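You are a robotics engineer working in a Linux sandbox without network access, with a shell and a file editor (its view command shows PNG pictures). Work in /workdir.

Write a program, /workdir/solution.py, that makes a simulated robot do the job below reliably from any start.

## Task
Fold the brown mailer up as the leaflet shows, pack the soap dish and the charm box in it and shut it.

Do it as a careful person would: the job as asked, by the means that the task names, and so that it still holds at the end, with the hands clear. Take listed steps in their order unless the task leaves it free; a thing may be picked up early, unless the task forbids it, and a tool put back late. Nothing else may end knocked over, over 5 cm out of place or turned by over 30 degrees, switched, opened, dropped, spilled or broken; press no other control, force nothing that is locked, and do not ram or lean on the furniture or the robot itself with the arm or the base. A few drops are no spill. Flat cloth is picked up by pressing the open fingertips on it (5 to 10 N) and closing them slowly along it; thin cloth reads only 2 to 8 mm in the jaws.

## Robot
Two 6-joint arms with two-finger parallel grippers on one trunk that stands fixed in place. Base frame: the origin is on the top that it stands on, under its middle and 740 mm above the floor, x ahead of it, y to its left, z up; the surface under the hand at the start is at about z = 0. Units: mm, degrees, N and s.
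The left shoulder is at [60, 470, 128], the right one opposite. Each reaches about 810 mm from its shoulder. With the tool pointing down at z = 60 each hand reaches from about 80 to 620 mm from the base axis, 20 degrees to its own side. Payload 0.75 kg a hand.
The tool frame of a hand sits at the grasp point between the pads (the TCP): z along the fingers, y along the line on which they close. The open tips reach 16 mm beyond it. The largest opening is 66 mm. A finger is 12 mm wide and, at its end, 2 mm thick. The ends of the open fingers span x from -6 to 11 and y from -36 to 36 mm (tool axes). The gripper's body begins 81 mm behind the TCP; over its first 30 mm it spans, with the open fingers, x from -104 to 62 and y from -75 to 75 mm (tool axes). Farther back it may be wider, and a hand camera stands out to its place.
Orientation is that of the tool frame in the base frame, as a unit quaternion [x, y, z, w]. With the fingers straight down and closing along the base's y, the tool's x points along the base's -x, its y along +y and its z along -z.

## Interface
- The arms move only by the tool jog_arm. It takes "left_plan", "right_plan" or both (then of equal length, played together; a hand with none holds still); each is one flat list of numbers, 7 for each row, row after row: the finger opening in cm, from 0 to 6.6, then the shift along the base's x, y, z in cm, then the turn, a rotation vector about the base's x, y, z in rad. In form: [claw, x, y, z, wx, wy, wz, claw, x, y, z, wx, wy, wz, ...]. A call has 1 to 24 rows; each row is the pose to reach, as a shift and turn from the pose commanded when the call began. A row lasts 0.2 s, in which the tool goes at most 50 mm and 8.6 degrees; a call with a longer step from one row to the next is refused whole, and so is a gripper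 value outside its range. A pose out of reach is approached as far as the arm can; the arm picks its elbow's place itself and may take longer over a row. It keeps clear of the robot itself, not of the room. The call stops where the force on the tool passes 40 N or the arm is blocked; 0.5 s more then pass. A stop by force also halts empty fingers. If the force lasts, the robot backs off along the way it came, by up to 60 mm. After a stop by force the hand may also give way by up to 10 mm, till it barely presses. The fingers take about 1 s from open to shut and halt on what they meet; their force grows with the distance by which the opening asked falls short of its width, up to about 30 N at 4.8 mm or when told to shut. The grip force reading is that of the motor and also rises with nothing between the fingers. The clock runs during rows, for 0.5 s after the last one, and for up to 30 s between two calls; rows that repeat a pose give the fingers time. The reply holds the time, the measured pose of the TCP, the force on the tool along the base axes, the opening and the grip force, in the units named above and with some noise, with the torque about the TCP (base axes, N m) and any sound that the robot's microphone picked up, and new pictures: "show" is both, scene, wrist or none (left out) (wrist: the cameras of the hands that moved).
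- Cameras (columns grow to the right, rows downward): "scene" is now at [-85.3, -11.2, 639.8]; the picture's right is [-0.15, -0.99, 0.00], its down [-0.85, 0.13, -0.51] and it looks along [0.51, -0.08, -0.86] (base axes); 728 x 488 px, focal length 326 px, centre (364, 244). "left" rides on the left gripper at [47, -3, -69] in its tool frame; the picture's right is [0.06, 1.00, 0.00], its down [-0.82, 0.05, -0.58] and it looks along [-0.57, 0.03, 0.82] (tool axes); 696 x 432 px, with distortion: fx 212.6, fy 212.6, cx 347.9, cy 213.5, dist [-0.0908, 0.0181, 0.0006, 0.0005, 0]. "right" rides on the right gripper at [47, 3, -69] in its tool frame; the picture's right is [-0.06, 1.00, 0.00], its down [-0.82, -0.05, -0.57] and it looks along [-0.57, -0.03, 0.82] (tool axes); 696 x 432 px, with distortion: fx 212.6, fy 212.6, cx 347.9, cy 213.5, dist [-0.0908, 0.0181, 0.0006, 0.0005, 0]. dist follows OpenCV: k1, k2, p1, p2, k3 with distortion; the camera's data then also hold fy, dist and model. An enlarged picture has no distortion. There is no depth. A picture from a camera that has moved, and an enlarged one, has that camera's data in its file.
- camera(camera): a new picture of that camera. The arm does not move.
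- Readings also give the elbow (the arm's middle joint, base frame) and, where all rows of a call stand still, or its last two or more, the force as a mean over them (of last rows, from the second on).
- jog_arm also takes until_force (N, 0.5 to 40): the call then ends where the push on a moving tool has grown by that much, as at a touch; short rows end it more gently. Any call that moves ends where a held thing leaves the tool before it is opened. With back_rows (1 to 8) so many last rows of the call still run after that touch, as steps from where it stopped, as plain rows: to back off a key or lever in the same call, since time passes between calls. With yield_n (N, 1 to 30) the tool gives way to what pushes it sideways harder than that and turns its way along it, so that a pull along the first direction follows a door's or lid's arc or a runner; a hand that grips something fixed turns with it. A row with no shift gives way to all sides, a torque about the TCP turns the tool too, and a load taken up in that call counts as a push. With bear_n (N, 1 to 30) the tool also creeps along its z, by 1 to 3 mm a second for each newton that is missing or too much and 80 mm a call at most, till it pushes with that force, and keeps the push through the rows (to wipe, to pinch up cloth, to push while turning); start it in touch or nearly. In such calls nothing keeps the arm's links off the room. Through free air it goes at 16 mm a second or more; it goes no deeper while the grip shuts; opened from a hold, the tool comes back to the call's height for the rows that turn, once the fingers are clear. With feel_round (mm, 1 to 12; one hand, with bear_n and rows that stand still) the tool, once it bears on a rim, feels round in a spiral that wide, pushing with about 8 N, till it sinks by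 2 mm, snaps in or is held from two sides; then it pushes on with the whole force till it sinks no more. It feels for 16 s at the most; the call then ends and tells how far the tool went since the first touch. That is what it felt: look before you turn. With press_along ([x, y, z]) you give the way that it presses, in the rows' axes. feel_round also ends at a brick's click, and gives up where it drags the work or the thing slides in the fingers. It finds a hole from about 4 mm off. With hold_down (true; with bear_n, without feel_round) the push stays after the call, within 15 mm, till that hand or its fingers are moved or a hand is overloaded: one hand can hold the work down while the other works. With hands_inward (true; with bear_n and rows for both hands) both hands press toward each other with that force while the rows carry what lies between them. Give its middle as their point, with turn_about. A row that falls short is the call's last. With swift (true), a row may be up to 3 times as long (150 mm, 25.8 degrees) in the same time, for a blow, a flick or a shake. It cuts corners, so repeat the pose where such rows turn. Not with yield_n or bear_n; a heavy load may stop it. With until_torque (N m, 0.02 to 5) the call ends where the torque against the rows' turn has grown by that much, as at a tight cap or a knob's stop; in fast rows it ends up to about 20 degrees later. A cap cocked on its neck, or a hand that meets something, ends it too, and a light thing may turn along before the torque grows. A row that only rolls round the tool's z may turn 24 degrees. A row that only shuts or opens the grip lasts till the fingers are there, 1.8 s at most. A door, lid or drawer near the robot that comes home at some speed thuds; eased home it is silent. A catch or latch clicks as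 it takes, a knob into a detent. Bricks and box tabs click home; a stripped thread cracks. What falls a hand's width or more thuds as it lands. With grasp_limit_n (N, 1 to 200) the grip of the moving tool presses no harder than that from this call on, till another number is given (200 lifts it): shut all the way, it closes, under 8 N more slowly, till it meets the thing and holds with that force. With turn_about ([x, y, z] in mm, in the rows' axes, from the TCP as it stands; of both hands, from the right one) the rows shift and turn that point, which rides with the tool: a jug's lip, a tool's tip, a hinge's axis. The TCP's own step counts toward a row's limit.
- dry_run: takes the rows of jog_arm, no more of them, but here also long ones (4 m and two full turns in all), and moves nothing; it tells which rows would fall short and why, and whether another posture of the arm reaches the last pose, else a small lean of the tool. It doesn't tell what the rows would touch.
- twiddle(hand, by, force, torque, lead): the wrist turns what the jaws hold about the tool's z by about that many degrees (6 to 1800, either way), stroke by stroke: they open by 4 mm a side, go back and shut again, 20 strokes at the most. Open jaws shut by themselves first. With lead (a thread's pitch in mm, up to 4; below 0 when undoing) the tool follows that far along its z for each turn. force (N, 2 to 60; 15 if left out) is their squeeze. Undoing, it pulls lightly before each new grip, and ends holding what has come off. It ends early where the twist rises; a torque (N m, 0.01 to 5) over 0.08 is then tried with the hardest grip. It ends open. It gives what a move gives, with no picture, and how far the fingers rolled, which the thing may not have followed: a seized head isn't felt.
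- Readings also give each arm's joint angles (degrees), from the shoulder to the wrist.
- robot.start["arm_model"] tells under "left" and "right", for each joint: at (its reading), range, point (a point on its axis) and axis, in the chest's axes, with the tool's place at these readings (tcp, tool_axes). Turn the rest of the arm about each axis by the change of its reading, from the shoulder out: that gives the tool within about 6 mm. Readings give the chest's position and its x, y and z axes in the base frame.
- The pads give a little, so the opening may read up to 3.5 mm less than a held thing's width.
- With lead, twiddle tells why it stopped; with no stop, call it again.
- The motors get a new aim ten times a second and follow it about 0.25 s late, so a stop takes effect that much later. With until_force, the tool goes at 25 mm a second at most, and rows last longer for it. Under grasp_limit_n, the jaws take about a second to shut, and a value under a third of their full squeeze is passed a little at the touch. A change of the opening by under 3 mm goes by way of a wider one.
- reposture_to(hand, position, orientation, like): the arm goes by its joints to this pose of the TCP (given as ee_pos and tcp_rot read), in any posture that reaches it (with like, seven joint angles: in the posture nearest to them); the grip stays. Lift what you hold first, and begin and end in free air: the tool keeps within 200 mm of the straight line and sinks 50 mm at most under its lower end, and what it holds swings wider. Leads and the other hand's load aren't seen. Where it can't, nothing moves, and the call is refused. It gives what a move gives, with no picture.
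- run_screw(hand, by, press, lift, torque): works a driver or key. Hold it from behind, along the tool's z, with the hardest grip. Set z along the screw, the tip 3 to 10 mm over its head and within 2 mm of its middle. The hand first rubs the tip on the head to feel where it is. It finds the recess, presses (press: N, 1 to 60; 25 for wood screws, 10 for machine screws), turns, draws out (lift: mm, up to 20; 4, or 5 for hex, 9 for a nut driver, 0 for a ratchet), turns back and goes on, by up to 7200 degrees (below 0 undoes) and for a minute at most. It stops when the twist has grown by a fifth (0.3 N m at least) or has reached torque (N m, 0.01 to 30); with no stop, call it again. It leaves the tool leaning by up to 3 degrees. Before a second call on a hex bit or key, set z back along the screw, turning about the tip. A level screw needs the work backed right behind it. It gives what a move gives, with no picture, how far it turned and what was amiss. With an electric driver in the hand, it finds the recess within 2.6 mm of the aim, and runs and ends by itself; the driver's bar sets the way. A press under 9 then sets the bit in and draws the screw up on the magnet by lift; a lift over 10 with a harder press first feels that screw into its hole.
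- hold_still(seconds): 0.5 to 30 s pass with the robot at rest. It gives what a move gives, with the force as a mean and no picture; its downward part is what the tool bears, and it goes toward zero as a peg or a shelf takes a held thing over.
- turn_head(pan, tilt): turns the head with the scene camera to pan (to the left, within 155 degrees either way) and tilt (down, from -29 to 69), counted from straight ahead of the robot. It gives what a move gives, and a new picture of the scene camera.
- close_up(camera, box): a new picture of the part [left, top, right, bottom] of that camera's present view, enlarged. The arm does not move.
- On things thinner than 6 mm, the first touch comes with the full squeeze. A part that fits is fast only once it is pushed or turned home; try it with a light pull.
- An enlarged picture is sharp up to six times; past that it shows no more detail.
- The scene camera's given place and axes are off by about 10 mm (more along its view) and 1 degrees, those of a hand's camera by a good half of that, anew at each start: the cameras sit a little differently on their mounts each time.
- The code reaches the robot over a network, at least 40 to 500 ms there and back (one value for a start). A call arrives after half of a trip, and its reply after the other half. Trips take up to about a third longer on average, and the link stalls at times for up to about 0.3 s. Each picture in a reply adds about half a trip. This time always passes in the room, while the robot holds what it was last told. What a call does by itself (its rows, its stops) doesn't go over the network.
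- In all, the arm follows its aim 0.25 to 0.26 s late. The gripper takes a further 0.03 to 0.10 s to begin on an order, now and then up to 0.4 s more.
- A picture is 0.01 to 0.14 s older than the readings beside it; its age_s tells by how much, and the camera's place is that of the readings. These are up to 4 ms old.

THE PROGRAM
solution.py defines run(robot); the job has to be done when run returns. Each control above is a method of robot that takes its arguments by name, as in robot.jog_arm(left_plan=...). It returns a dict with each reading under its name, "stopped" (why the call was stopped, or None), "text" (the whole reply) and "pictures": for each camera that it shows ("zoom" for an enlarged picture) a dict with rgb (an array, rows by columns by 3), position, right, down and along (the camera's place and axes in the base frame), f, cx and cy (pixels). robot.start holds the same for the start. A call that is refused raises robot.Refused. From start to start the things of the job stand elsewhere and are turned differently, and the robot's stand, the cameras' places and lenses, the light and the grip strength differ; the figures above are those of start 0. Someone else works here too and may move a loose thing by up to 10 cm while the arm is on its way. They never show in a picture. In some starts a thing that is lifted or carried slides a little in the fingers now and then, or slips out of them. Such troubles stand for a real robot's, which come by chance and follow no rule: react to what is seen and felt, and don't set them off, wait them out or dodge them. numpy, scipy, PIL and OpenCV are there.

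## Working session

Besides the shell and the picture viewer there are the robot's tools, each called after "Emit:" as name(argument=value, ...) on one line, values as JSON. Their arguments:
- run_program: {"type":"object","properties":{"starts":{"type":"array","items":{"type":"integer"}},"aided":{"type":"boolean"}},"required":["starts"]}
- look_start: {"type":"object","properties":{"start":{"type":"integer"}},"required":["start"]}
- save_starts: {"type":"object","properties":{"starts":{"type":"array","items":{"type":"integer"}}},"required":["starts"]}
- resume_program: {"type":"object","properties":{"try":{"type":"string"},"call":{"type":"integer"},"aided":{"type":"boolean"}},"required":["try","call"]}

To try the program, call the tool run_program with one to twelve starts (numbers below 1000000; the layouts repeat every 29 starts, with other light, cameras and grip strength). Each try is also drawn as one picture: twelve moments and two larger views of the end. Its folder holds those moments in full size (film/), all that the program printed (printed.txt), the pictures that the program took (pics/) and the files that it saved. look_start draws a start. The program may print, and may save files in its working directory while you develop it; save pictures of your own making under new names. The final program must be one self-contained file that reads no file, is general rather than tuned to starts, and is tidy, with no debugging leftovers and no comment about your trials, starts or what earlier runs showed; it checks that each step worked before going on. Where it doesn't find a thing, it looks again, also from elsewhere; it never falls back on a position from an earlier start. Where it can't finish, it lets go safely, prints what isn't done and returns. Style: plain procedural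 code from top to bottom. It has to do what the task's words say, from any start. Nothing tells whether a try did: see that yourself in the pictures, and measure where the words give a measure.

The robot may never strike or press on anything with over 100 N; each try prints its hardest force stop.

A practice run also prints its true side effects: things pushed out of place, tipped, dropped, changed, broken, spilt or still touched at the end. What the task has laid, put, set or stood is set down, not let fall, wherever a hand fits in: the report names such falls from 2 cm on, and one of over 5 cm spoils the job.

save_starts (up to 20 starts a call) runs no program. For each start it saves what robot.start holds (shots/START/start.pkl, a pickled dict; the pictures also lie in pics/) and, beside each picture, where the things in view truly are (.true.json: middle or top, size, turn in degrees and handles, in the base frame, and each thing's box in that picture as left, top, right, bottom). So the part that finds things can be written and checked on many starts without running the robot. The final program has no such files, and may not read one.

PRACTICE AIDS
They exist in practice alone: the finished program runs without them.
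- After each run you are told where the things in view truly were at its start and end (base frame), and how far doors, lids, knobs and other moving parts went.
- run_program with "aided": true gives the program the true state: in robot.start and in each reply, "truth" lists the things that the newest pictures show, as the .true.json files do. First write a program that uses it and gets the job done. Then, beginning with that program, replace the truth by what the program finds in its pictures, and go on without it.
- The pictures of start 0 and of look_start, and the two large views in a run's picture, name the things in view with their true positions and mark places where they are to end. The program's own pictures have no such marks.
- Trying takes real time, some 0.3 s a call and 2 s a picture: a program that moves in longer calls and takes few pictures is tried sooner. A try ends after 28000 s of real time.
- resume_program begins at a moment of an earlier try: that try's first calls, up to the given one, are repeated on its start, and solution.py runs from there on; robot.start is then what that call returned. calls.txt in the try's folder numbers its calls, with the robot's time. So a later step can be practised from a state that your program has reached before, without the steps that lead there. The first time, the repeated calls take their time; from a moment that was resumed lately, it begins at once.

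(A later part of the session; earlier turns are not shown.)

```bash
cd /workdir && cat d_fold.py
```

```text
# ---------------------------------------------------------------- folding

BENCH = np.array([235., 0., 90.])                          # where both hands reach all round the mailer
CLOSE_BENCH = np.array([180., 0., 90.])                    # the same on a deep table, where things may stand farther back
ROOM = 380.                                                # how far ahead such a table is taken to be free


def other(hand):
    return HANDS[1 - HANDS.index(hand)]


def polar(angle):
    return np.array([np.cos(np.radians(angle)), np.sin(np.radians(angle))])


def go(hand, *aims, **options):
    """Move one hand through aims, each given as the keywords of aim."""
    move({hand: [aim(hand, **one) for one in aims]}, **options)


def dwell(seconds):
    """Give a crease time to set."""
    S['last'] = S['robot'].hold_still(seconds=seconds)


def gripping(hand):
    """Whether the shut fingers have card between them."""
    return 1 < S['last'][hand + '_width'] < 6


def close_on_card(hand):
    go(hand, dict(grip=0, push=(0, 0, 0)), wait=3)
    st('grip')
    if not gripping(hand):
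        raise Hitch('a flap could not be gripped')


def hold(hand, u, y, lean, mount=0, push=12., over=70.):
    """Press the shut fingers on the card, to keep the mailer in its place."""
    go(hand, dict(at=(u, y, over), lean=lean, mount=mount, grip=0, finger=0), dict(at=(u, y, 14)), step=40)
    go(hand, dict(at=(u, y, 5)), dict(push=(0, 0, -push)), step=5)


def unhold(hand, by=(0, 0, 65)):
    at = fingertip(hand)
    go(hand, dict(push=(0, 0, 0)), dict(at=at + 15 * UP), dict(at=at + by))


def stroke(start, end, u, y):
    """Press a fingertip of each hand on the card, at (u, y) in a frame, and move that frame from one pose to another."""
    set_frame(start)
    move({hand: [aim(hand, (u + 32, y, 70), (25, 0), -90, 0, 0), aim(hand, (u, y, 13))] for hand in HANDS}, step=40)
    move({hand: [aim(hand, (u, y, 4.5), push=(0, 0, -5))] for hand in HANDS}, step=5)
    st('down')
    paths, way = {hand: [] for hand in HANDS}, (end - start)[:2]
    for pose in np.linspace(start, end, 5)[1:]:
        set_frame(pose)
        for hand in HANDS:
            paths[hand].append({**aim(hand, (u, y, 4.5), (25, 0), -90), 'push': np.r_[1.5 * way / max(np.hypot(*way), 10), -5.]})
    move(paths, step=12)
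    st('slid')
    move({hand: [aim(hand, push=(0, 0, 0)), aim(hand, (u + 12, y, 30)), aim(hand, (190, -20, 80))] for hand in HANDS})


def slide(goal):
    """Drag the blank to a pose."""
    for _ in range(4):
        start = pose_now()
        change = np.r_[goal[:2] - start[:2], wrap(goal[2] - start[2])]
        if np.hypot(*change[:2]) < 7 and abs(change[2]) < 3:
            return
        stroke(start, start + change, 128, -8)
        locate()


def turning_pose(start):
    """The blank's pose after one more stroke toward a lid that points to the robot, within the room at hand."""
    change = np.clip(wrap(90 - start[2]), -55, 55) * (abs(start[1]) < 70)
    ahead = max((OUTLINE.data @ turn(z=start[2] + part * change)[0, :2]).max() for part in np.linspace(0, 1, 8))
    return np.array([min(ROOM - ahead, CLOSE_BENCH[0]), 0., start[2] + change])


def turn_round():
    """Turn the flat blank round if its lid points away from the robot."""
    for _ in range(8):
        start = pose_now()
        if abs(wrap(90 - start[2])) < 45:
            return
        goal = turning_pose(start)
        make_room(goal)
        half = (goal[2] - start[2]) / 2
        stroke(np.r_[start[:2] + 20 * polar(start[2] + 90), 90 - half], np.r_[goal[:2] + 20 * polar(goal[2] + 90), 90 + half], 95, 0)
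        set_frame(np.r_[goal[:2], 90 + wrap(goal[2] - 90)])
        locate()
    raise Trouble('the flat mailer could not be turned round')


def flap_at(hinge, out, mount, length):
    """A flat flap: a point of its hinge, the way out to its edge, and the way along the hinge that a hand faces."""
    return dict(root=np.r_[hinge, 2.], out=np.r_[out, 0.], mount=np.r_[mount, 0.], length=length)


def ray(flap, angle):
    return polar(angle) @ [flap['out'], UP]


def posture(flap, angle, skew):
    """The axes of a hand that lies in the flap's plane at this angle, skewed along the hinge."""
    c, s = polar(skew)
    return c * ray(flap, angle) + s * flap['mount'], c * flap['mount'] - s * ray(flap, angle)


def pry(hand, flap, skew, under=0., angle=38., press=7.5):
    """Press a finger's pad on the edge of a flat flap and carry the edge along its arc. False if it got away.

    under: how far the finger can reach below the flap, where that juts out over the table's edge."""
    root, out, radius = flap['root'] - (.5 + under) * UP, flap['out'], flap['length'] + .5
    before, down = root + (radius + 7) * out, UP * (under == 0)
    go(hand, dict(at=before + 50 * UP, axes=posture(flap, 72 - .6 * under, skew), grip=40 + 1.5 * under, finger=-np.cross(flap['mount'], out)[2]),
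       dict(at=before + 10 * down), step=40)
    settle(hand)
    go(hand, dict(at=before, push=-5 * down), dict(at=root + radius * out, push=-6 * down),
       dict(push=-press * out - 6 * down), step=4)
    st('edge')
    radius = np.clip((fingertip(hand) - root) @ out, radius - 3, radius + 3)
    go(hand, *[dict(at=root + radius * ray(flap, a), push=.5 * ray(flap, a + 90) - press * (1 + a / 70) * ray(flap, a))
               for a in np.linspace(0, angle, 5)], step=4)
    st('arc')
    return (fingertip(hand) - root) @ ray(flap, angle) > radius - 4


def take_edge(hand, flap, angle, skew):
    """Grip a flap that stands up at this angle."""
    axes = posture(flap, np.clip(angle, 55, 105), skew)
    go(hand, dict(at=flap['root'] + flap['length'] * ray(flap, angle) + 45 * axes[0], axes=axes, grip=40, finger=0), step=40)
    go(hand, dict(at=flap['root'] + (flap['length'] + 8) * ray(flap, angle)), step=20)
    settle(hand)
    go(hand, dict(at=flap['root'] + (flap['length'] - 24) * ray(flap, angle)), step=12)
    close_on_card(hand)


def slip_under(hand, flap):
    """Slide a finger just over the table, under a flap that is off it."""
    edge, out = flap['root'] + flap['length'] * flap['out'] + 2.5 * UP, flap['out']
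    go(hand, dict(at=edge + 16 * out + 50 * UP, axes=posture(flap, 52, 10), grip=60, finger=-np.cross(flap['mount'], out)[2]),
       dict(at=edge + 14 * out + 22 * UP))
    go(hand, dict(at=edge + 14 * out + 6 * UP), step=6)
    settle(hand)
    go(hand, dict(at=edge + 7 * out), dict(at=edge - 8 * out + .5 * UP), step=5, wait=1)
    st('under')
    if (fingertip(hand) - edge) @ out > -3:
        raise Hitch('a finger did not get under a flap')
    go(hand, dict(at=edge - 13 * out + .5 * UP))


def tip_up(hand, flap, pivot, pitch, roll):
    """Get a finger under a flat flap while the other hand tips the mailer up, about a pivot, by its front wall."""
    helper, wall, R = other(hand), flap_at((35, -56.5), (0, -1), (-1, 0), 59.5), turn(y=roll) @ turn(x=-pitch)
    take_edge(helper, wall, S['angles']['front'], -20)
    at, axes = wall['root'] + 35.5 * ray(wall, 90), np.array(posture(wall, 90, -20))
    go(helper, dict(at=pivot + R @ (at - pivot), axes=axes @ R.T), step=6)
    st('tipped')
    slip_under(hand, flap)
    go(helper, dict(at=at, axes=axes, push=-2 * UP), step=6, wait=1)
    go(helper, dict(grip=30, push=(0, 0, 0)), dict(at=at + 55 * UP), step=15)
    st('set down')


def fetch(slack=1.):
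    """Draw the mailer back to the bench by its front wall, if it has strayed."""
    start, bench, wall = pose_now(), S['bench'], flap_at((35, -56.5), (0, -1), (-1, 0), 59.5)
    if np.hypot(*(bench - start)[:2]) < 22 * slack and abs(bench[2] - start[2]) < 7 * slack:
        return
    hand, path = hand_for(S['centre'] + turn(z=S['yaw']) @ (0, -56.5, 0)), []
    at, axes = wall['root'] + 35.5 * ray(wall, S['angles']['front']), posture(wall, S['angles']['front'], -20)
    take_edge(hand, wall, S['angles']['front'], -20)
    for part in (.25, .5, .75, 1.):
        set_frame(start + part * (bench - start))
        path.append(aim(hand, at, axes=axes))
    move({hand: path}, step=10, wait=1)
    go(hand, dict(grip=30), dict(at=at + 55 * UP), step=15)
    st('fetched')
    locate()


def scoop(hand, flap):
    """Lift a flap with the finger that is under it, and grip it at about 52 degrees."""
    go(hand, *[dict(at=flap['root'] + flap['length'] * ray(flap, a) - under * ray(flap, 52), push=-flap['out'], grip=grip)
               for a, under, grip in ((22, 12, 48), (34, 16, 38), (43, 21, 30), (50, 26, 30))], step=5)
    st('scooped')
    close_on_card(hand)


def press_crease(hand, end, following):
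    """Press a wall that the other hand holds bent over, so hard that it will rest nearly upright.

    end: +1 for the back wall, -1 for the front one. following: the other hand's aim meanwhile."""
    wall = flap_at((62, end * 56.5), (0, end), (-1, 0), 59.)

    def on(angle):
        return wall['root'] + 48 * ray(wall, angle) + 2 * ray(wall, angle - 90)
    go(hand, dict(at=on(132) + (70, 10 * end, 60), lean=(22, 14 * (end > 0)), mount=0, grip=0, finger=0),
       dict(at=on(132) + 20 * UP), dict(at=on(137)), step=25)
    move({hand: [aim(hand, on(148), push=17 * ray(wall, 260))], other(hand): [aim(other(hand), **following)]}, step=3)
    st('pressed', 1)
    dwell(8)
    st('dwelt', 1)
    S['angles'].update({('back ear' if end > 0 else 'front ear', s): -13. for s in (1, -1)})
    go(hand, dict(push=(0, 0, 0)), dict(at=on(130) + 20 * UP), dict(at=(200, end * 60, 110)))


def take_front_wall(hand, under):
    """Pry the flat front wall up by its edge, and grip it."""
    helper, wall = other(hand), flap_at((48, -56.5), (0, -1), (-1, 0), 59.5)
    hold(helper, 30, -15, (18, 24), push=18)
    pry(hand, wall, -20, under, press=2.5 if under else 7.5)
    go(hand, *[dict(at=wall['root'] + 59.5 * ray(wall, a) - deep * ray(wall, 78) + 2 * ray(wall, -8), push=1.5 * ray(wall, a + 90),
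                    axes=posture(wall, 78, -12), grip=36) for a, deep in ((52, 14), (66, 20), (78, 25))], step=6)
    st('stood')
    close_on_card(hand)
    unhold(helper, (140, 30, 100))


def bend_front_wall(hand):
    helper, wall = other(hand), flap_at((48, -56.5), (0, -1), (-1, 0), 59.5)

    def swung(angle, down):
        return dict(at=wall['root'] + 34 * ray(wall, angle), axes=posture(wall, min(angle, 142), -12), finger=0, push=-down * UP)
    go(hand, *[swung(angle, 3) for angle in (95, 110, 125, 137)], step=8)
    st('over')
    if not gripping(hand):
        raise Hitch('the front wall slipped out')
    press_crease(helper, -1, swung(147, 3))
    go(hand, *[swung(angle, 2) for angle in (135, 120, 105, 92)], dict(grip=36, push=(0, 0, 0)), step=8)
    st('open')


def raise_front_wall(hand, pose, under):
    if S['angles']['front'] > 35:
        take_edge(hand, flap_at((48, -56.5), (0, -1), (-1, 0), 59.5), S['angles']['front'], -12)
    else:
        slide(pose)
        take_front_wall(hand, under)
    mark('front gripped')
    bend_front_wall(hand)
    go(hand, dict(at=(48, -58, 90)))


def wing_aim(wall, wing, pivot, along=66., out=24.):
    """The aim of a hand that holds the wing, with the lid in line with the back wall."""
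    r, n = np.r_[0., polar(wall + 2)], np.r_[0., polar(wall + 92)]
    w = polar(wing) @ [(1., 0., 0.), n]
    c, s = polar(pivot)
    up_hand = c * w + s * r
    at = np.r_[76.4, (56.5, 2.) + 59 * polar(wall)] + along * r + (out + 6) * w - 6 * up_hand
    return dict(at=at, axes=(up_hand, s * w - c * r))


def take_wing(hand, pose):
    """Grip a wing of the flat lid."""
    helper, wing = other(hand), flap_at((76.4, 181), (1, 0), (0, -1), 50.6)
    slide(pose)
    if S['angles']['wing', side(hand)] > 12:
        hold(helper, 25, 170, (25, -10), push=14, over=100)
        slip_under(hand, wing)
    else:
        tip_up(hand, wing, np.array([62., 277., 0.]), 7, 2.5)
        hold(helper, 25, 170, (25, -10), push=14, over=100)
    scoop(hand, wing)
    unhold(helper, (0, 0, 80))


def raise_back_wall(hand, pose):
    """Take the lid by a wing and swing it, with the back wall, so far over that the wall stays up."""
    helper, back, bent = other(hand), S['angles']['back'], S['angles']['wing', side(hand)]
    if back < 25:
        take_wing(hand, pose)
    hold(helper, 70, -5, (45, 0), -90, 14, 80)
    if back >= 25:
        go(hand, dict(**wing_aim(back, bent, 55, along=110, out=90), grip=50, finger=0), wing_aim(back, bent, 55, along=90, out=55))
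        settle(hand)
        go(hand, wing_aim(back, bent, 55), step=12)
        close_on_card(hand)
    mark('gripped')

    def swung(wall, wing, pivot, down):
        return dict(**wing_aim(wall, wing, pivot), finger=0,
                    push=(40 + 1.2 * wall) / 125 * np.r_[0, polar(wall + 90)] - down * np.r_[0, polar(wall)])
    steps = (15, 50, 8, 0), (35, 45, 25, 0), (60, 36, 42, 0), (80, 25, 50, 2), (97, 15, 55, 8)
    go(hand, *[swung(*step) for step in steps if step[0] > min(back, 90)], step=12)
    st('swung')
    unhold(helper, (90, 0, 70))
    go(hand, dict(**wing_aim(115, 0, 60), push=-5 * UP), dict(**wing_aim(135, -20, 60), push=-3 * UP), step=12)
    st('over')
    if not gripping(hand):
        raise Hitch('the wing slipped out')
    press_crease(helper, 1, dict(**wing_aim(146, -28, 60), push=-2 * UP))
    go(hand, *[wing_aim(wall, wing, 60) for wall, wing in ((130, -22), (115, -14), (100, -8))], step=12)
    st('back')
    go(hand, dict(grip=30, push=(0, 0, 0)), wait=2)
    go(hand, wing_aim(95, -8, 55, along=100, out=80))
    st('free')
    go(hand, dict(at=(220, 40, 170)))


def sweep_ear(hand, end, leans):
    """Push an ear round with the fingertips, low down, so far that it springs back to a right angle.

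    end: +1 for the back ear, -1 for the front one. leans: of the hand, at each 30 degrees."""
    def behind(angle, z, gap):
        u, y = 42 * polar(angle) + gap * polar(angle - 90)
        return 85 + u, end * (58.5 - y), z
    go(hand, dict(at=(200, end * 60, 80), lean=(leans[0][0], -20), mount=-90, grip=0, finger=0), dict(at=(170, end * 110, 45), lean=leans[0]),
       dict(at=(122, end * 112, 12)), step=30)
    settle(hand)
    go(hand, dict(at=behind(-15, 11, 14)), step=12)
    for angle, z, lean in zip((10, 30, 60, 90, 120, 149), (11, 14, 19, 20, 20, 17), leans):
        go(hand, dict(at=behind(angle, z, 4), lean=lean), step=10)
    dwell(6)
    st('dwelt', 1)
    go(hand, dict(at=behind(120, 20, 4), lean=leans[4]), dict(at=behind(90, 20, 8), lean=leans[3]), dict(at=(130, end * 5, 45), lean=(35, -10)), step=15)
    st('ear', 1)


def fold_ears(hand):
    helper = other(hand)
    make_room(S['bench'])
    fetch()
    hold(helper, 112, 0, (25, 0), -90, 20)
    if S['angles']['back ear', side(hand)] < 60:
        sweep_ear(hand, 1, ((52, -3), (52, -3), (46, -12), (33, -25), (20, -28), (10, -30)))
    if S['angles']['front ear', side(hand)] < 60:
        sweep_ear(hand, -1, ((25, -20), (25, -18), (28, -10), (28, 0), (28, 0), (25, 10)))
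    unhold(helper, (60, -10, 70))


def square_walls(hand):
    """Push the front wall, and the lid with the back wall, upright again."""
    go(hand, dict(at=(170, -90, 130), lean=(25, -12), mount=-90, grip=0, finger=0), dict(at=(68, -112, 90)), dict(at=(68, -105, 46)),
       dict(at=(68, -70, 46)))
    go(hand, dict(at=(68, -54, 46)), step=5, wait=1)
    st('front', 1)
    go(hand, dict(at=(68, -90, 60)), dict(at=(170, -80, 150), lean=(25, 0)), dict(at=(200, 60, 200)), dict(at=(190, 135, 210)),
       dict(at=(55, 130, 197), lean=(20, 10)), step=40)
    go(hand, dict(at=(55, 100, 200)), dict(at=(55, 44, 200)), step=12, wait=1)
    st('back', 1)
    go(hand, dict(at=(55, 80, 240)), dict(at=(220, 60, 240), lean=(20, 0)), step=40)


def on_side_flap(wall, roll, along):
    """The point that far along the inner wall, with the outer wall and both top creases bent by these angles."""
    u, z = (88.3, 2.) + 59 * polar(wall) + 6.9 * polar(wall + roll) + along * polar(wall + 2 * roll)
    return np.array([u, -14., z])


def raise_side_wall(hand):
    flap = flap_at((152.5, -10), (1, 0), (0, -1), 59.)
    if S['angles']['inner', side(hand)] > 12:
        hold(other(hand), 22, -20, (20, 0), -90, 20, 95)
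        slip_under(hand, flap)
    else:
        tip_up(hand, flap, np.array([212., 58., 0.]), 8.5, 2)
        hold(other(hand), 22, -20, (20, 0), -90, 20, 95)
    scoop(hand, flap)
    go(hand, *[dict(at=on_side_flap(wall, (slope - wall) / 2, 29), axes=posture(flap, slope, 8), finger=0)
               for wall, slope in ((20, 58), (45, 68), (70, 80), (88, 90))], step=10)
    st('up', 1)
    dwell(3)
    go(hand, dict(at=on_side_flap(60, 8, 27), axes=posture(flap, 76, 8)), dict(grip=40), dict(at=(150, -16, 135)))
    st('free', 1)


def roll_side_wall(hand):
    """Roll the raised flap over the ears with one finger, till the fingers have the double wall between them."""
    def rolled(wall, roll, lean, grip):
        return dict(at=on_side_flap(wall, roll, 36) + np.insert(2 * polar(wall + 2 * roll - 90), 1, 0), lean=(lean, -14), grip=grip)
    go(hand, dict(at=(212, -14, 125), lean=(27, -14), mount=-90, grip=60, finger=1))
    if S['angles']['top', side(hand)] < 30:
        go(hand, dict(at=(205, -14, 72)))
        go(hand, *[rolled(wall, roll, 27, 60) for wall, roll in ((44, 5), (58, 11), (82, 12), (88, 22), (89, 34))], step=10)
    else:
        go(hand, dict(at=(115, -14, 105), lean=(32, -14), grip=54))
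        go(hand, *[dict(at=(u, -14, z)) for u, z in ((104, 80), (76, 74), (46, 72))], step=10)
    go(hand, rolled(89, 45, 25, 54), rolled(89, 55, 20, 49), step=10)
    S['angles'].update({('top', side(hand)): 57., ('inner', side(hand)): 35.})
    st('rolled', 1)
    unhold(other(hand), (0, 0, 80))
    go(other(hand), dict(at=(200, 0, 110)))
    go(hand, rolled(89, 65, 14, 40), dict(at=(54, -11, 27), lean=(4, -14)), dict(at=(61, -7, 16), lean=(-8, -14), grip=32), step=6)
    st('deep', 1)
    mark('deep')


def seat_side_wall(hand):
    """Squeeze the double wall and draw it down till its tabs click into the slots."""
    def squeeze(grip, z, down=0):
        go(hand, dict(at=(90.5, -6, z), lean=(-8, -14), finger=-1, grip=grip, push=(0, 0, -down)), step=3, wait=1)

    for _ in range(6):
        for grip in (24, 17, 9, 12):
            squeeze(grip, 21)
        st('squeezed', 1)
        squeeze(12, 13, 5)
        st(('seated', S['clicks']), 1)
        if S['clicks']:
            S['angles'].update({('top', side(hand)): 85., ('inner', side(hand)): 95.})
            go(hand, dict(at=(96, -6, 20), grip=24, push=(0, 0, 0)), dict(at=(96, -18, 85), lean=(0, -14)), step=15)
            return
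    raise Hitch('the tabs did not click home')


def press_rim(hand):
    """Press the top of a side wall level, so that its tabs are fully home."""
    go(hand, dict(at=(83, -22, 85), lean=(3, -15), mount=0, grip=0, finger=0))
    go(hand, dict(at=(83, -22, 68)), step=10)
    go(hand, dict(at=(83, -22, 62), push=(0, 0, -3)), dict(push=(0, 0, -18)), step=4)
    st('rim', 1)
    dwell(3)
    st('rim', 1)
    unhold(hand, (30, -10, 40))


def fold_side_wall(hand):
    make_room(S['bench'])
    fetch()
    if S['angles']['outer', side(hand)] < 25:
        raise_side_wall(hand)
    else:
        hold(other(hand), 22, -20, (20, 0), -90, 20, 95)
    mark('side up')
    square_walls(hand)
    roll_side_wall(hand)
    seat_side_wall(hand)
    press_rim(hand)


def let_go():
    """Open both hands and lift them clear."""
    move({hand: [dict(push=np.zeros(3), grip=min(max(S['last'][hand + '_width'], 10.) + 12, 66.), shut=0)] for hand in HANDS}, wait=3)
    move({hand: [dict(at=S[hand]['aim']['at'] - 35 * axes_of(S[hand]['aim'])[:, 2] + 35 * UP)] for hand in HANDS}, step=12)


def attempt(step, *arguments):
    """Try a step. If it goes wrong, let go and give False."""
    try:
        step(*arguments)
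    except Hitch as hitch:
        note('HITCH', step.__name__, hitch)
        let_go()
        return False
    return True


def fold(what, hoped, slack, step, *arguments):
    """Repeat a step till it goes smoothly and some creases are seen at the angles hoped for, less the slack."""
    for _ in range(5):
        smooth = attempt(step, *arguments)
        locate(hoped)
        mark(what)
        if smooth and all(S['angles'][name] > angle - slack for name, angle in hoped.items()):
            return
    raise Trouble(f'it was not possible to {what}')


def bring_to_bench():
    make_room(S['bench'])
    slide(S['bench'])


def work_places():
    """Where to raise the front wall and how far a finger can get under it there, and where to raise the back wall.

    The front wall is best raised over the table's far edge, and the lid has to rise clear of the camera's post."""
    edge, aside = table_edge(), 118. * (1 if S['centre'][1] >= 0 else -1)
    note('edge', edge)
    S['bench'] = BENCH if edge < 430 else CLOSE_BENCH
    if edge >= 430:
        return CLOSE_BENCH, 0, np.array([265., aside, 90.])
    if edge > 352:
        return np.array([edge - 47, 0., 90.]), 7, np.array([max(edge - 47, 324.), 0., 90.])
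    return np.array([edge - 47, aside, 90.]), 7, np.array([edge - 47, aside, 90.])


def fold_mailer():
    stand_clear()
    front, under, back = work_places()
    hand = hand_for(back + [0, 1, 0])
    fold('turn the mailer round', {}, 0, turn_round)
    fold('clear the way', {}, 0, make_room, front, back, S['bench'])
    fold('raise the front wall', {'front': 88}, 8, raise_front_wall, hand, front, under)
    fold('raise the back wall', {'back': 88, ('wing', side(hand)): -10}, 10, raise_back_wall, hand, back)
    fold('slide the mailer within reach', {}, 0, bring_to_bench)
    for hand in 'right', 'left':
        fold('fold the ears in', {('back ear', side(hand)): 90, ('front ear', side(hand)): 90}, 28, fold_ears, hand)
    for hand in HANDS:
        S['clicks'] = 0
        fold('fold a side wall', {('outer', side(hand)): 90}, 12, fold_side_wall, hand)
```

```bash
cd /workdir && cat d_zmain.py dev.py mk.py lg.sh; cut -c1-200 runs/090_start29/log.txt | head -150
```

```text
# ---------------------------------------------------------------- the job

def run(robot):
    robot = begin(robot)
    prepare(robot)
    try:
        survey()
        mark('surveyed')
        fold_mailer()
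        pack()
        shut_mailer()
        print('The mailer is folded, packed and shut.')
    except (Trouble, Hitch) as trouble:
        st('trouble', 2)
        let_go()
        print(f'The job is not done: {trouble}.')
    st('end', 2)
import pickle,time
LOG=open('log.txt','w',buffering=1)
def note(*a): print(*a,file=LOG)
np.set_printoptions(precision=1,suppress=True,linewidth=200)
PICS=2
class Wrap:
    def __init__(s,robot,n): s.r=robot;s.start=robot.start;s.Refused=robot.Refused;s.n=n;s.states={}
    def __getattr__(s,k):
        def f(**kw):
            s.n+=1
            return getattr(s.r,k)(**kw)
        return f
def mark(tag=''):
    w=S['robot'];w.states[w.n]=pickle.dumps({a:({x:y for x,y in b.items() if x!='pictures'} if a=='last' else b) for a,b in S.items() if a not in('robot','sights')})
    pickle.dump(w.states,open('states.pkl','wb'));note('MARK',w.n,tag,'t',S['last']['time'],time.strftime('%H:%M:%S'))
def begin(robot):
    w=Wrap(robot,RESUME[0] if RESUME else 0)
    if RESUME: S.update(pickle.loads(RESUME[1]));S['robot']=w;[S[h]['aim'].setdefault('shut',0) for h in HANDS]
    return w
def extra(r):
    note('   |',' | '.join(l for l in r['text'].split('\n') if not l.startswith(('left_','right_','time','chest','head','truth','left j','right j','stops so')))[:400])
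def A(r=None):
    r=r or S['robot'].camera(camera='scene');r={'truth':r.get('truth') or []};o={t['name'][13:]:t['now'] for t in r.get('truth',[]) if 'now' in t}
    for t in r.get('truth',[]):
        if t['name']=='brown mailer lid': o['Z']=t['centre'][2]
    m=[(*map(int,t['centre']),t['yaw'],t['tilt']) for t in r.get('truth',[]) if t['name']=='brown mailer']
    return ' '.join(''.join(w[0] for w in k.split())+('g' if 'wing' in k else '')+'=%.0f'%v for k,v in sorted(o.items()) if abs(v)>1.5)+' '+str(m)
def st(tag='',look=0):
    note(' ',S['robot'].n,tag,*[f"{h[0]}{fingertip(h)} F{force(h).round().astype(int)}w{S['last'][h+'_width']:.0f}" for h in HANDS if fingertip(h)[0]<185 or fingertip(h)[2]<90],A(None if look>=PICS else S['last']))
def err(h): return side_axes(h).T@miss(h)
def show_q(h,**k): print('   q',h,joints_for(h,{**S[h]['aim'],**aim(h,**k)}))
def zoom(P=(0,0,30),w=200):
    c=S['robot'].camera(camera='scene')['pictures']['scene'];u,v=project(c,view_of(c),S['centre']+turn(z=S['yaw'])@P)[0]
    return S['robot'].close_up(camera='scene',box=[int(u-w/2),int(v-w*.4),int(u+w/2),int(v+w*.4)])
_command=command
WARN={}
def command(hand,aim):
    q0=S[hand]['q'];r=_command(hand,aim);q=S[hand]['q'];w=[]
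    if q[4]<11: w.append('singular')
    if not(-102<q[1]<68 and 6<q[2]<174 and abs(q[3])<165 and q[4]<123 and abs(q[5])<168): w.append('limit')
    if abs(q-q0).max()>25: w.append('jump')
    if w:
        key=(hand,tuple(w),tuple(np.round(aim['at']/40)))
        if key not in WARN: WARN[key]=1;note('   WARN',hand,w,q.round(0),'at',side_axes(hand).T@(aim['at']-S['centre']))
    return r
def report(pose,angles,hoped,bare):
    note('   loc',pose,pose-pose_now(),np.round(100*np.array(bare)).astype(int),' '.join(f"{''.join(map(str,k))}={angles[k]:.0f}" for k in {'front':0,'back':0,**(hoped or {})}),'|',A(S['last']))
    n=S['robot'].n
    pickle.dump(dict(sights=[{k:(np.uint8(v) if k in('card','valid') else v) for k,v in s.items() if isinstance(k,str)} for s in S['sights']],pose=pose_now(),angles=S['angles'],hoped=hoped or {},fit=(pose,angles),truth=A(S['last'])),open(f'loc{n}.pkl','wb'))
# python3 mk.py            : dev build of the whole job
# python3 mk.py RUN CALL   : dev build resuming, with run() from e.py
# python3 mk.py final      : tidy build
import sys,pickle,glob,re
src=''.join(open(f).read().rstrip('\n')+'\n\n\n' for f in sorted(glob.glob('[a-d]_*.py')))
if sys.argv[1:]==['final']:
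    src=''.join(l for l in src.splitlines(True) if not re.match(r'\s*(st|mark|note|extra|report)\(|\s*robot = begin',l))
    open('solution.py','w').write(src.rstrip('\n')+'\n')
elif sys.argv[1:]:
    d=glob.glob('runs/%03d_start%s'%(int(sys.argv[1].split(':')[0]),(sys.argv[1]+':*').split(':')[1]))[0];n=int(sys.argv[2]);res=(n,pickle.load(open(d+'/states.pkl','rb'))[n])
    open('solution.py','w').write(f'RESUME={res!r}\n'+src+open('dev.py').read()+'\n'+open('e.py').read())
else: open('solution.py','w').write('RESUME=None\n'+src+open('dev.py').read())
#!/bin/bash
# lg.sh RUN START from to  : compact log
sed -n "/${3:-.}/,/${4:-NEVER}/p" runs/$(printf %03d $1)_start$2/log.txt | sed -E 's/ +/ /g; s/\[ /[/g; s/ \]/]/g; s/locate (\[[^]]*\] \[[^]]*\]).*\| true/loc \1/; s/ [0-9]{2}:[0-9:]+$//; s/(l|r)(fe|be|ow)=(-13|90|89) //g' | cut -c1-${W:-190}
[  87.5 -158.2  -96.7] {'left': (array([  0.7,  -0.1,   0.2,  -2.1,  -0.7,   2.9, -14.4, -13.7,   1.5,   0.7,  -1.6, -22. ,   0.3,  -0.5,  -0.3]), np.float64(0.9706713780918728)), 'right': (array([ -0
MARK 23 surveyed t 28.4 06:50:44
edge inf
   seen charm box [186.2 130.4  13.2] [186.7 130.8  13.6]
  37 drag l[281.   51.   19.3] F[2 0 9]w0  [(99, -143, 2, -97.0, 0)]
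  43 down l[96.1 -0.2  4.1] F[ 2 -1 11]w0 r[97.8  3.1  2.8] F[ 6  0 12]w0  [(99, -143, 2, -97.0, 0)]
  44 slid l[98.8  0.6  4.3] F[-3  0  3]w0 r[99.6  2.   3.3] F[2 0 2]w0  [(95, -7, 2, -97.0, 0)]
   loc [ 98.3  -8.  263.3] [ 0. -8.  0.] [11  2  2] front=9 back=-1 | Z=2 [(95, -7, 2, -97.0, 0)]
  55 down l[94.5 -1.6  4.1] F[ 5  0 12]w0 r[96.7  1.7  3.6] F[2 0 8]w0  [(95, -7, 2, -97.0, 0)]
  56 slid l[90.3  9.4  3.4] F[2 3 5]w0 r[96.7 -1.6  3.8] F[ 1 -4  6]w0  [(99, -8, 2, -133.0, 0)]
   loc [107.1  -6.4 224.6] [ 8.9 -6.4 16.3] [13  2  2] front=4 back=-2 | Z=2 [(104, -6, 2, -136.0, 0)]
  65 down l[96.  -1.   3.9] F[ 6  0 13]w0 r[96.7  2.3  3.2] F[ 2  2 10]w0 Z=2 [(104, -6, 2, -136.0, 0)]
  66 slid l[96.5 -0.8  4.4] F[3 4 7]w0 r[ 92.4 -11.2   3.5] F[ 3 -5  8]w0 Z=2 [(140, -1, 2, -168.0, 0)]
   loc [140.5  -1.3 191. ] [-2.  -1.3 21.5] [15  2  1] front=-1 back=-3 | Z=2 [(137, 0, 2, -169.0, 0)]
  75 down l[96.3 -1.1  4.4] F[ 3 -1  7]w0 r[96.2  2.7  3.4] F[3 1 8]w0 Z=2 [(137, 0, 2, -169.0, 0)]
  76 slid l[95.1  4.2  4. ] F[2 6 8]w0 r[92.6 -7.   3.6] F[ 2 -4  6]w0 Z=2 [(174, 0, 2, 164.0, 0)]
   loc [175.4  -1.4 162.9] [13.3 -1.4 26.9] [10  2  1] front=-1 back=-3 | Z=2 [(173, 0, 2, 163.0, 0)]
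  85 down l[97.9 -0.8  4.2] F[ 5 -1 12]w0 r[97.1  0.7  3.2] F[3 1 9]w0 Z=2 [(173, 0, 2, 163.0, 0)]
  86 slid l[89.2  9.9  4. ] F[-1  4  6]w0 r[96.7 -0.3  3.6] F[ 0 -3  6]w0 Z=2 [(174, -4, 2, 134.0, 0)]
   loc [178.3  -5.7 133.5] [15.2 -5.7 25.6] [8 2 2] front=-2 back=-2 |  [(175, -5, 2, 133.0, 0)]
   loc [179.2  -5.7 133.5] [ 0.9 -0.   0. ] [8 4 3] front=-4 back=-2 |  [(175, -5, 2, 133.0, 0)]
MARK 95 turn the mailer round t 124.4 06:53:02
   loc [179.2  -5.6 133.5] [-0.   0.1  0. ] [8 5 3] front=-3 back=-1 |  [(175, -5, 2, 133.0, 0)]
MARK 101 clear the way t 126.6 06:53:09
   WARN left ['limit'] [ -95.    8.  127.   37.   34. -169.] at [128.  -8.  13.]
  103 down l[129.3  -9.9   4.1] F[ 5  0 10]w0 r[127.7  -7.4   3.3] F[2 2 9]w0  [(175, -5, 2, 133.0, 0)]
  104 slid l[126.1  -1.    4. ] F[2 4 9]w0 r[129.6  -9.3   3.4] F[-1 -2  2]w0  [(184, -4, 2, 104.0, 0)]
   loc [189.6  -4.6 103.2] [ 9.6 -4.6 13.2] [16  2  2] front=-3 back=-2 |  [(186, -3, 2, 103.0, 0)]
  111 down l[128.9  -6.8   4. ] F[ 6  0 14]w0 r[128.8  -4.7   3.3] F[-1  0  5]w0  [(186, -3, 2, 103.0, 0)]
  112 slid l[124.7   3.2   4.2] F[0 3 9]w0 r[128.4  -5.1   3.3] F[-1 -3  3]w0  [(181, -2, 2, 97.0, 0)]
   loc [187.6  -3.3  95.9] [ 7.6 -3.3  5.9] [17  2  2] front=-4 back=-2 |  [(184, -2, 2, 96.0, 0)]
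  119 down l[131.5  -5.4   4.2] F[ 4 -1  9]w0 r[129.8  -4.6   3.1] F[2 0 5]w0  [(184, -3, 2, 96.0, 0)]
  120 slid l[127.9   0.3   4.1] F[1 3 7]w0 r[129.5  -6.8   3.4] F[-1 -3  2]w0  [(181, -3, 2, 95.0, 0)]
   loc [186.7  -3.8  94.3] [ 6.7 -3.8  4.3] [17  2  2] front=-4 back=-2 |  [(183, -3, 2, 94.0, 0)]
  127 down l[129.2  -5.    4.1] F[ 5  1 15]w0 r[127.3  -4.7   3.2] F[ 1 -1  6]w0  [(183, -3, 2, 94.0, 0)]
  128 slid l[128.   -2.    4.3] F[0 1 6]w0 r[128.3  -6.6   3.2] F[-1 -3  2]w0  [(178, 0, 2, 92.0, 0)]
   loc [183.   -0.9  92. ] [ 3.  -0.9  2. ] [17  2  2] front=-4 back=-2 |  [(179, 0, 2, 92.0, 0)]
  139 edge l[ 29.8 -13.3   6. ] F[ 0  1 22]w0 r[  47.9 -111.9    2.6] F[  1 -10   8]w42  [(175, 1, 2, 90.0, 0)]
  140 arc l[29.5 -7.3  5.8] F[ 2  3 22]w0 r[ 37.9 -52.8  19.7] F[-1 -2  0]w40  [(166, 2, 2, 84.0, 0)]
  141 stood l[29.5 -7.4  5.8] F[ 1  1 21]w0 r[ 44.  -62.   30.1] F[-2 -2  0]w36  [(166, 2, 2, 84.0, 0)]
  142 grip l[29.5 -7.4  5.8] F[ 1  2 23]w0 r[ 47.2 -67.4  31.4] F[2 2 0]w0  [(166, 2, 2, 84.0, 0)]
HITCH raise_front_wall a flap could not be gripped
   loc [168.1   1.3  84.6] [-14.9   2.3  -7.5] [17  3  2] front=-3 back=-2 |  [(165, 2, 2, 85.0, 0)]
MARK 148 raise the front wall t 195.7 06:54:36
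  150 down l[130.7  -5.6   4. ] F[ 5  0 10]w0 r[130.   -7.3   3. ] F[ 5  0 14]w0  [(165, 2, 2, 85.0, 0)]
  151 slid l[130.1 -12.2   4.2] F[ 0 -1  3]w0 r[128.6  -7.5   3.2] F[1 4 5]w0  [(178, 2, 2, 88.0, 0)]
   loc [182.5   0.5  88.4] [ 2.5  0.5 -1.6] [17  2  2] front=-4 back=-2 |  [(179, 1, 2, 88.0, 0)]
  162 edge l[ 30.6 -12.2   5.7] F[ 1  2 25]w0 r[  46.7 -111.9    2.7] F[ 1 -9  6]w41  [(175, 1, 2, 86.0, 0)]
  163 arc l[29.3 -7.7  5.8] F[ 2  3 24]w0 r[ 41.3 -51.1  23.5] F[-2 -2  0]w40  [(167, 1, 2, 81.0, 0)]
  164 stood l[29.3 -7.7  5.8] F[ 2  4 26]w0 r[ 45.  -61.4  34.8] F[-2 -2 -1]w36  [(167, 1, 2, 81.0, 0)]
  165 grip l[29.3 -7.8  5.8] F[ 3  3 24]w0 r[ 47.1 -68.9  35.2] F[ 2  2 -1]w0  [(167, 1, 2, 81.0, 0)]
HITCH raise_front_wall a flap could not be gripped
   loc [169.    0.8  81. ] [-13.6   0.3  -7.4] [17  2  2] front=-3 back=-2 |  [(166, 2, 2, 81.0, 0)]
MARK 171 raise the front wall t 238.4 06:55:28
  173 down l[130.   -5.9   4.3] F[-1  0  4]w0 r[133.1  -8.6   3.1] F[ 4 -1 10]w0  [(166, 1, 2, 81.0, 0)]
  174 slid l[130.  -15.    4.3] F[ 0 -2  1]w0 r[130.7  -7.4   3.3] F[4 3 7]w0  [(178, 3, 2, 86.0, 0)]
   loc [180.8   2.2  86.6] [ 0.8  2.2 -3.4] [17  2  2] front=-4 back=-2 |  [(177, 3, 2, 87.0, 0)]
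  181 down l[129.6  -6.6   4.2] F[ 4  0 12]w0 r[129.1  -7.1   2.8] F[ 3  0 12]w0  [(177, 3, 2, 87.0, 0)]
  182 slid l[129.5 -10.    4.3] F[-2 -2  2]w0 r[128.1  -3.1   3.1] F[1 4 6]w0  [(176, 2, 2, 88.0, 0)]
   loc [180.6   0.4  88.6] [ 0.6  0.4 -1.4] [17  2  2] front=-4 back=-2 |  [(177, 1, 2, 89.0, 0)]
  193 edge l[ 30.7 -10.2   5.7] F[ 3  1 26]w0 r[  50.2 -110.6    2.7] F[  2 -11   7]w41  [(172, 1, 2, 86.0, 0)]
   | stopped in row 7 (left hand): the force on the tool passed its limit at 40 N (the readings are from after the stop); the commanded pose is now the measured one
HITCH raise_front_wall a hand was stopped
   loc [162.4   2.5  79.6] [-18.2   2.1  -9. ] [16  3  2] front=-3 back=-2 |  [(159, 3, 2, 80.0, 0)]
MARK 202 raise the front wall t 284.2 06:56:20
  204 down l[127.7  -6.1   4.2] F[ 3  0 10]w0 r[130.6  -9.2   3.1] F[ 7  1 13]w0  [(159, 3, 2, 80.0, 0)]
  205 slid l[128.8 -13.5   4.5] F[-1 -3  2]w0 r[128.7  -9.4   3.3] F[0 3 4]w0  [(177, 3, 2, 87.0, 0)]
   loc [180.    2.6  87.1] [ 0.   2.6 -2.9] [17  3  2] front=-4 back=-2 |  [(176, 3, 2, 87.0, 0)]
  216 edge l[ 29.3 -12.5   5.8] F[ 1  1 24]w0 r[  49.5 -111.     2.9] F[  1 -11   6]w41  [(172, 5, 2, 85.0, 0)]
  217 arc l[28.5 -7.1  5.7] F[ 3  4 25]w0 r[ 44.1 -48.6  20.7] F[-2 -1  0]w40  [(163, 6, 2, 79.0, 0)]
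  218 stood l[28.4 -7.1  5.7] F[ 3  4 24]w0 r[ 47.8 -58.9  32. ] F[-3 -2  0]w36  [(163, 6, 2, 79.0, 0)]
  219 grip l[28.4 -7.1  5.7] F[ 2  3 24]w0 r[ 49.9 -66.1  33.8] F[1 1 0]w0  [(163, 6, 2, 79.0, 0)]
HITCH raise_front_wall a flap could not be gripped
   loc [164.5   6.3  79. ] [-15.6   3.7  -8.1] [16  2  2] front=-3 back=-2 |  [(161, 7, 2, 79.0, 0)]
MARK 225 raise the front wall t 326.6 06:57:07
  227 down l[128.1  -7.5   4.2] F[ 5 -1 10]w0 r[129.   -6.2   2.9] F[ 1  2 12]w0  [(161, 7, 2, 79.0, 0)]
  228 slid l[129.3 -14.5   4.3] F[-1 -2  1]w0 r[127.8  -9.    3.3] F[2 5 7]w0  [(179, 4, 2, 87.0, 0)]
   loc [183.3   2.7  87.8] [ 3.3  2.7 -2.2] [17  2  2] front=-3 back=-2 |  [(179, 3, 2, 88.0, 0)]
  239 edge l[ 31.6 -11.5   5.7] F[ 3  4 25]w0 r[  48.5 -109.     2.8] F[  2 -10   5]w41  [(174, 5, 2, 85.0, 0)]
  240 arc l[29.8 -6.8  5.6] F[ 3  3 25]w0 r[ 42.4 -49.4  24.7] F[-2 -2 -1]w40  [(166, 6, 2, 79.0, 0)]
  241 stood l[29.8 -6.8  5.6] F[ 3  3 24]w0 r[ 44.9 -59.1  35.6] F[-2 -2  0]w36  [(166, 6, 2, 79.0, 0)]
  242 grip l[29.8 -6.9  5.6] F[ 2  3 25]w0 r[ 47.3 -65.9  37.8] F[2 2 0]w0  [(166, 6, 2, 79.0, 0)]
HITCH raise_front_wall a flap could not be gripped
   loc [167.8   5.4  79.5] [-15.5   2.7  -8.3] [16  3  2] front=-3 back=-2 |  [(165, 6, 2, 80.0, 0)]
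MARK 248 raise the front wall t 369.5 06:57:52
  248 trouble  [(165, 6, 2, 80.0, 0)]
  251 end  [(165, 6, 2, 80.0, 0)]
```

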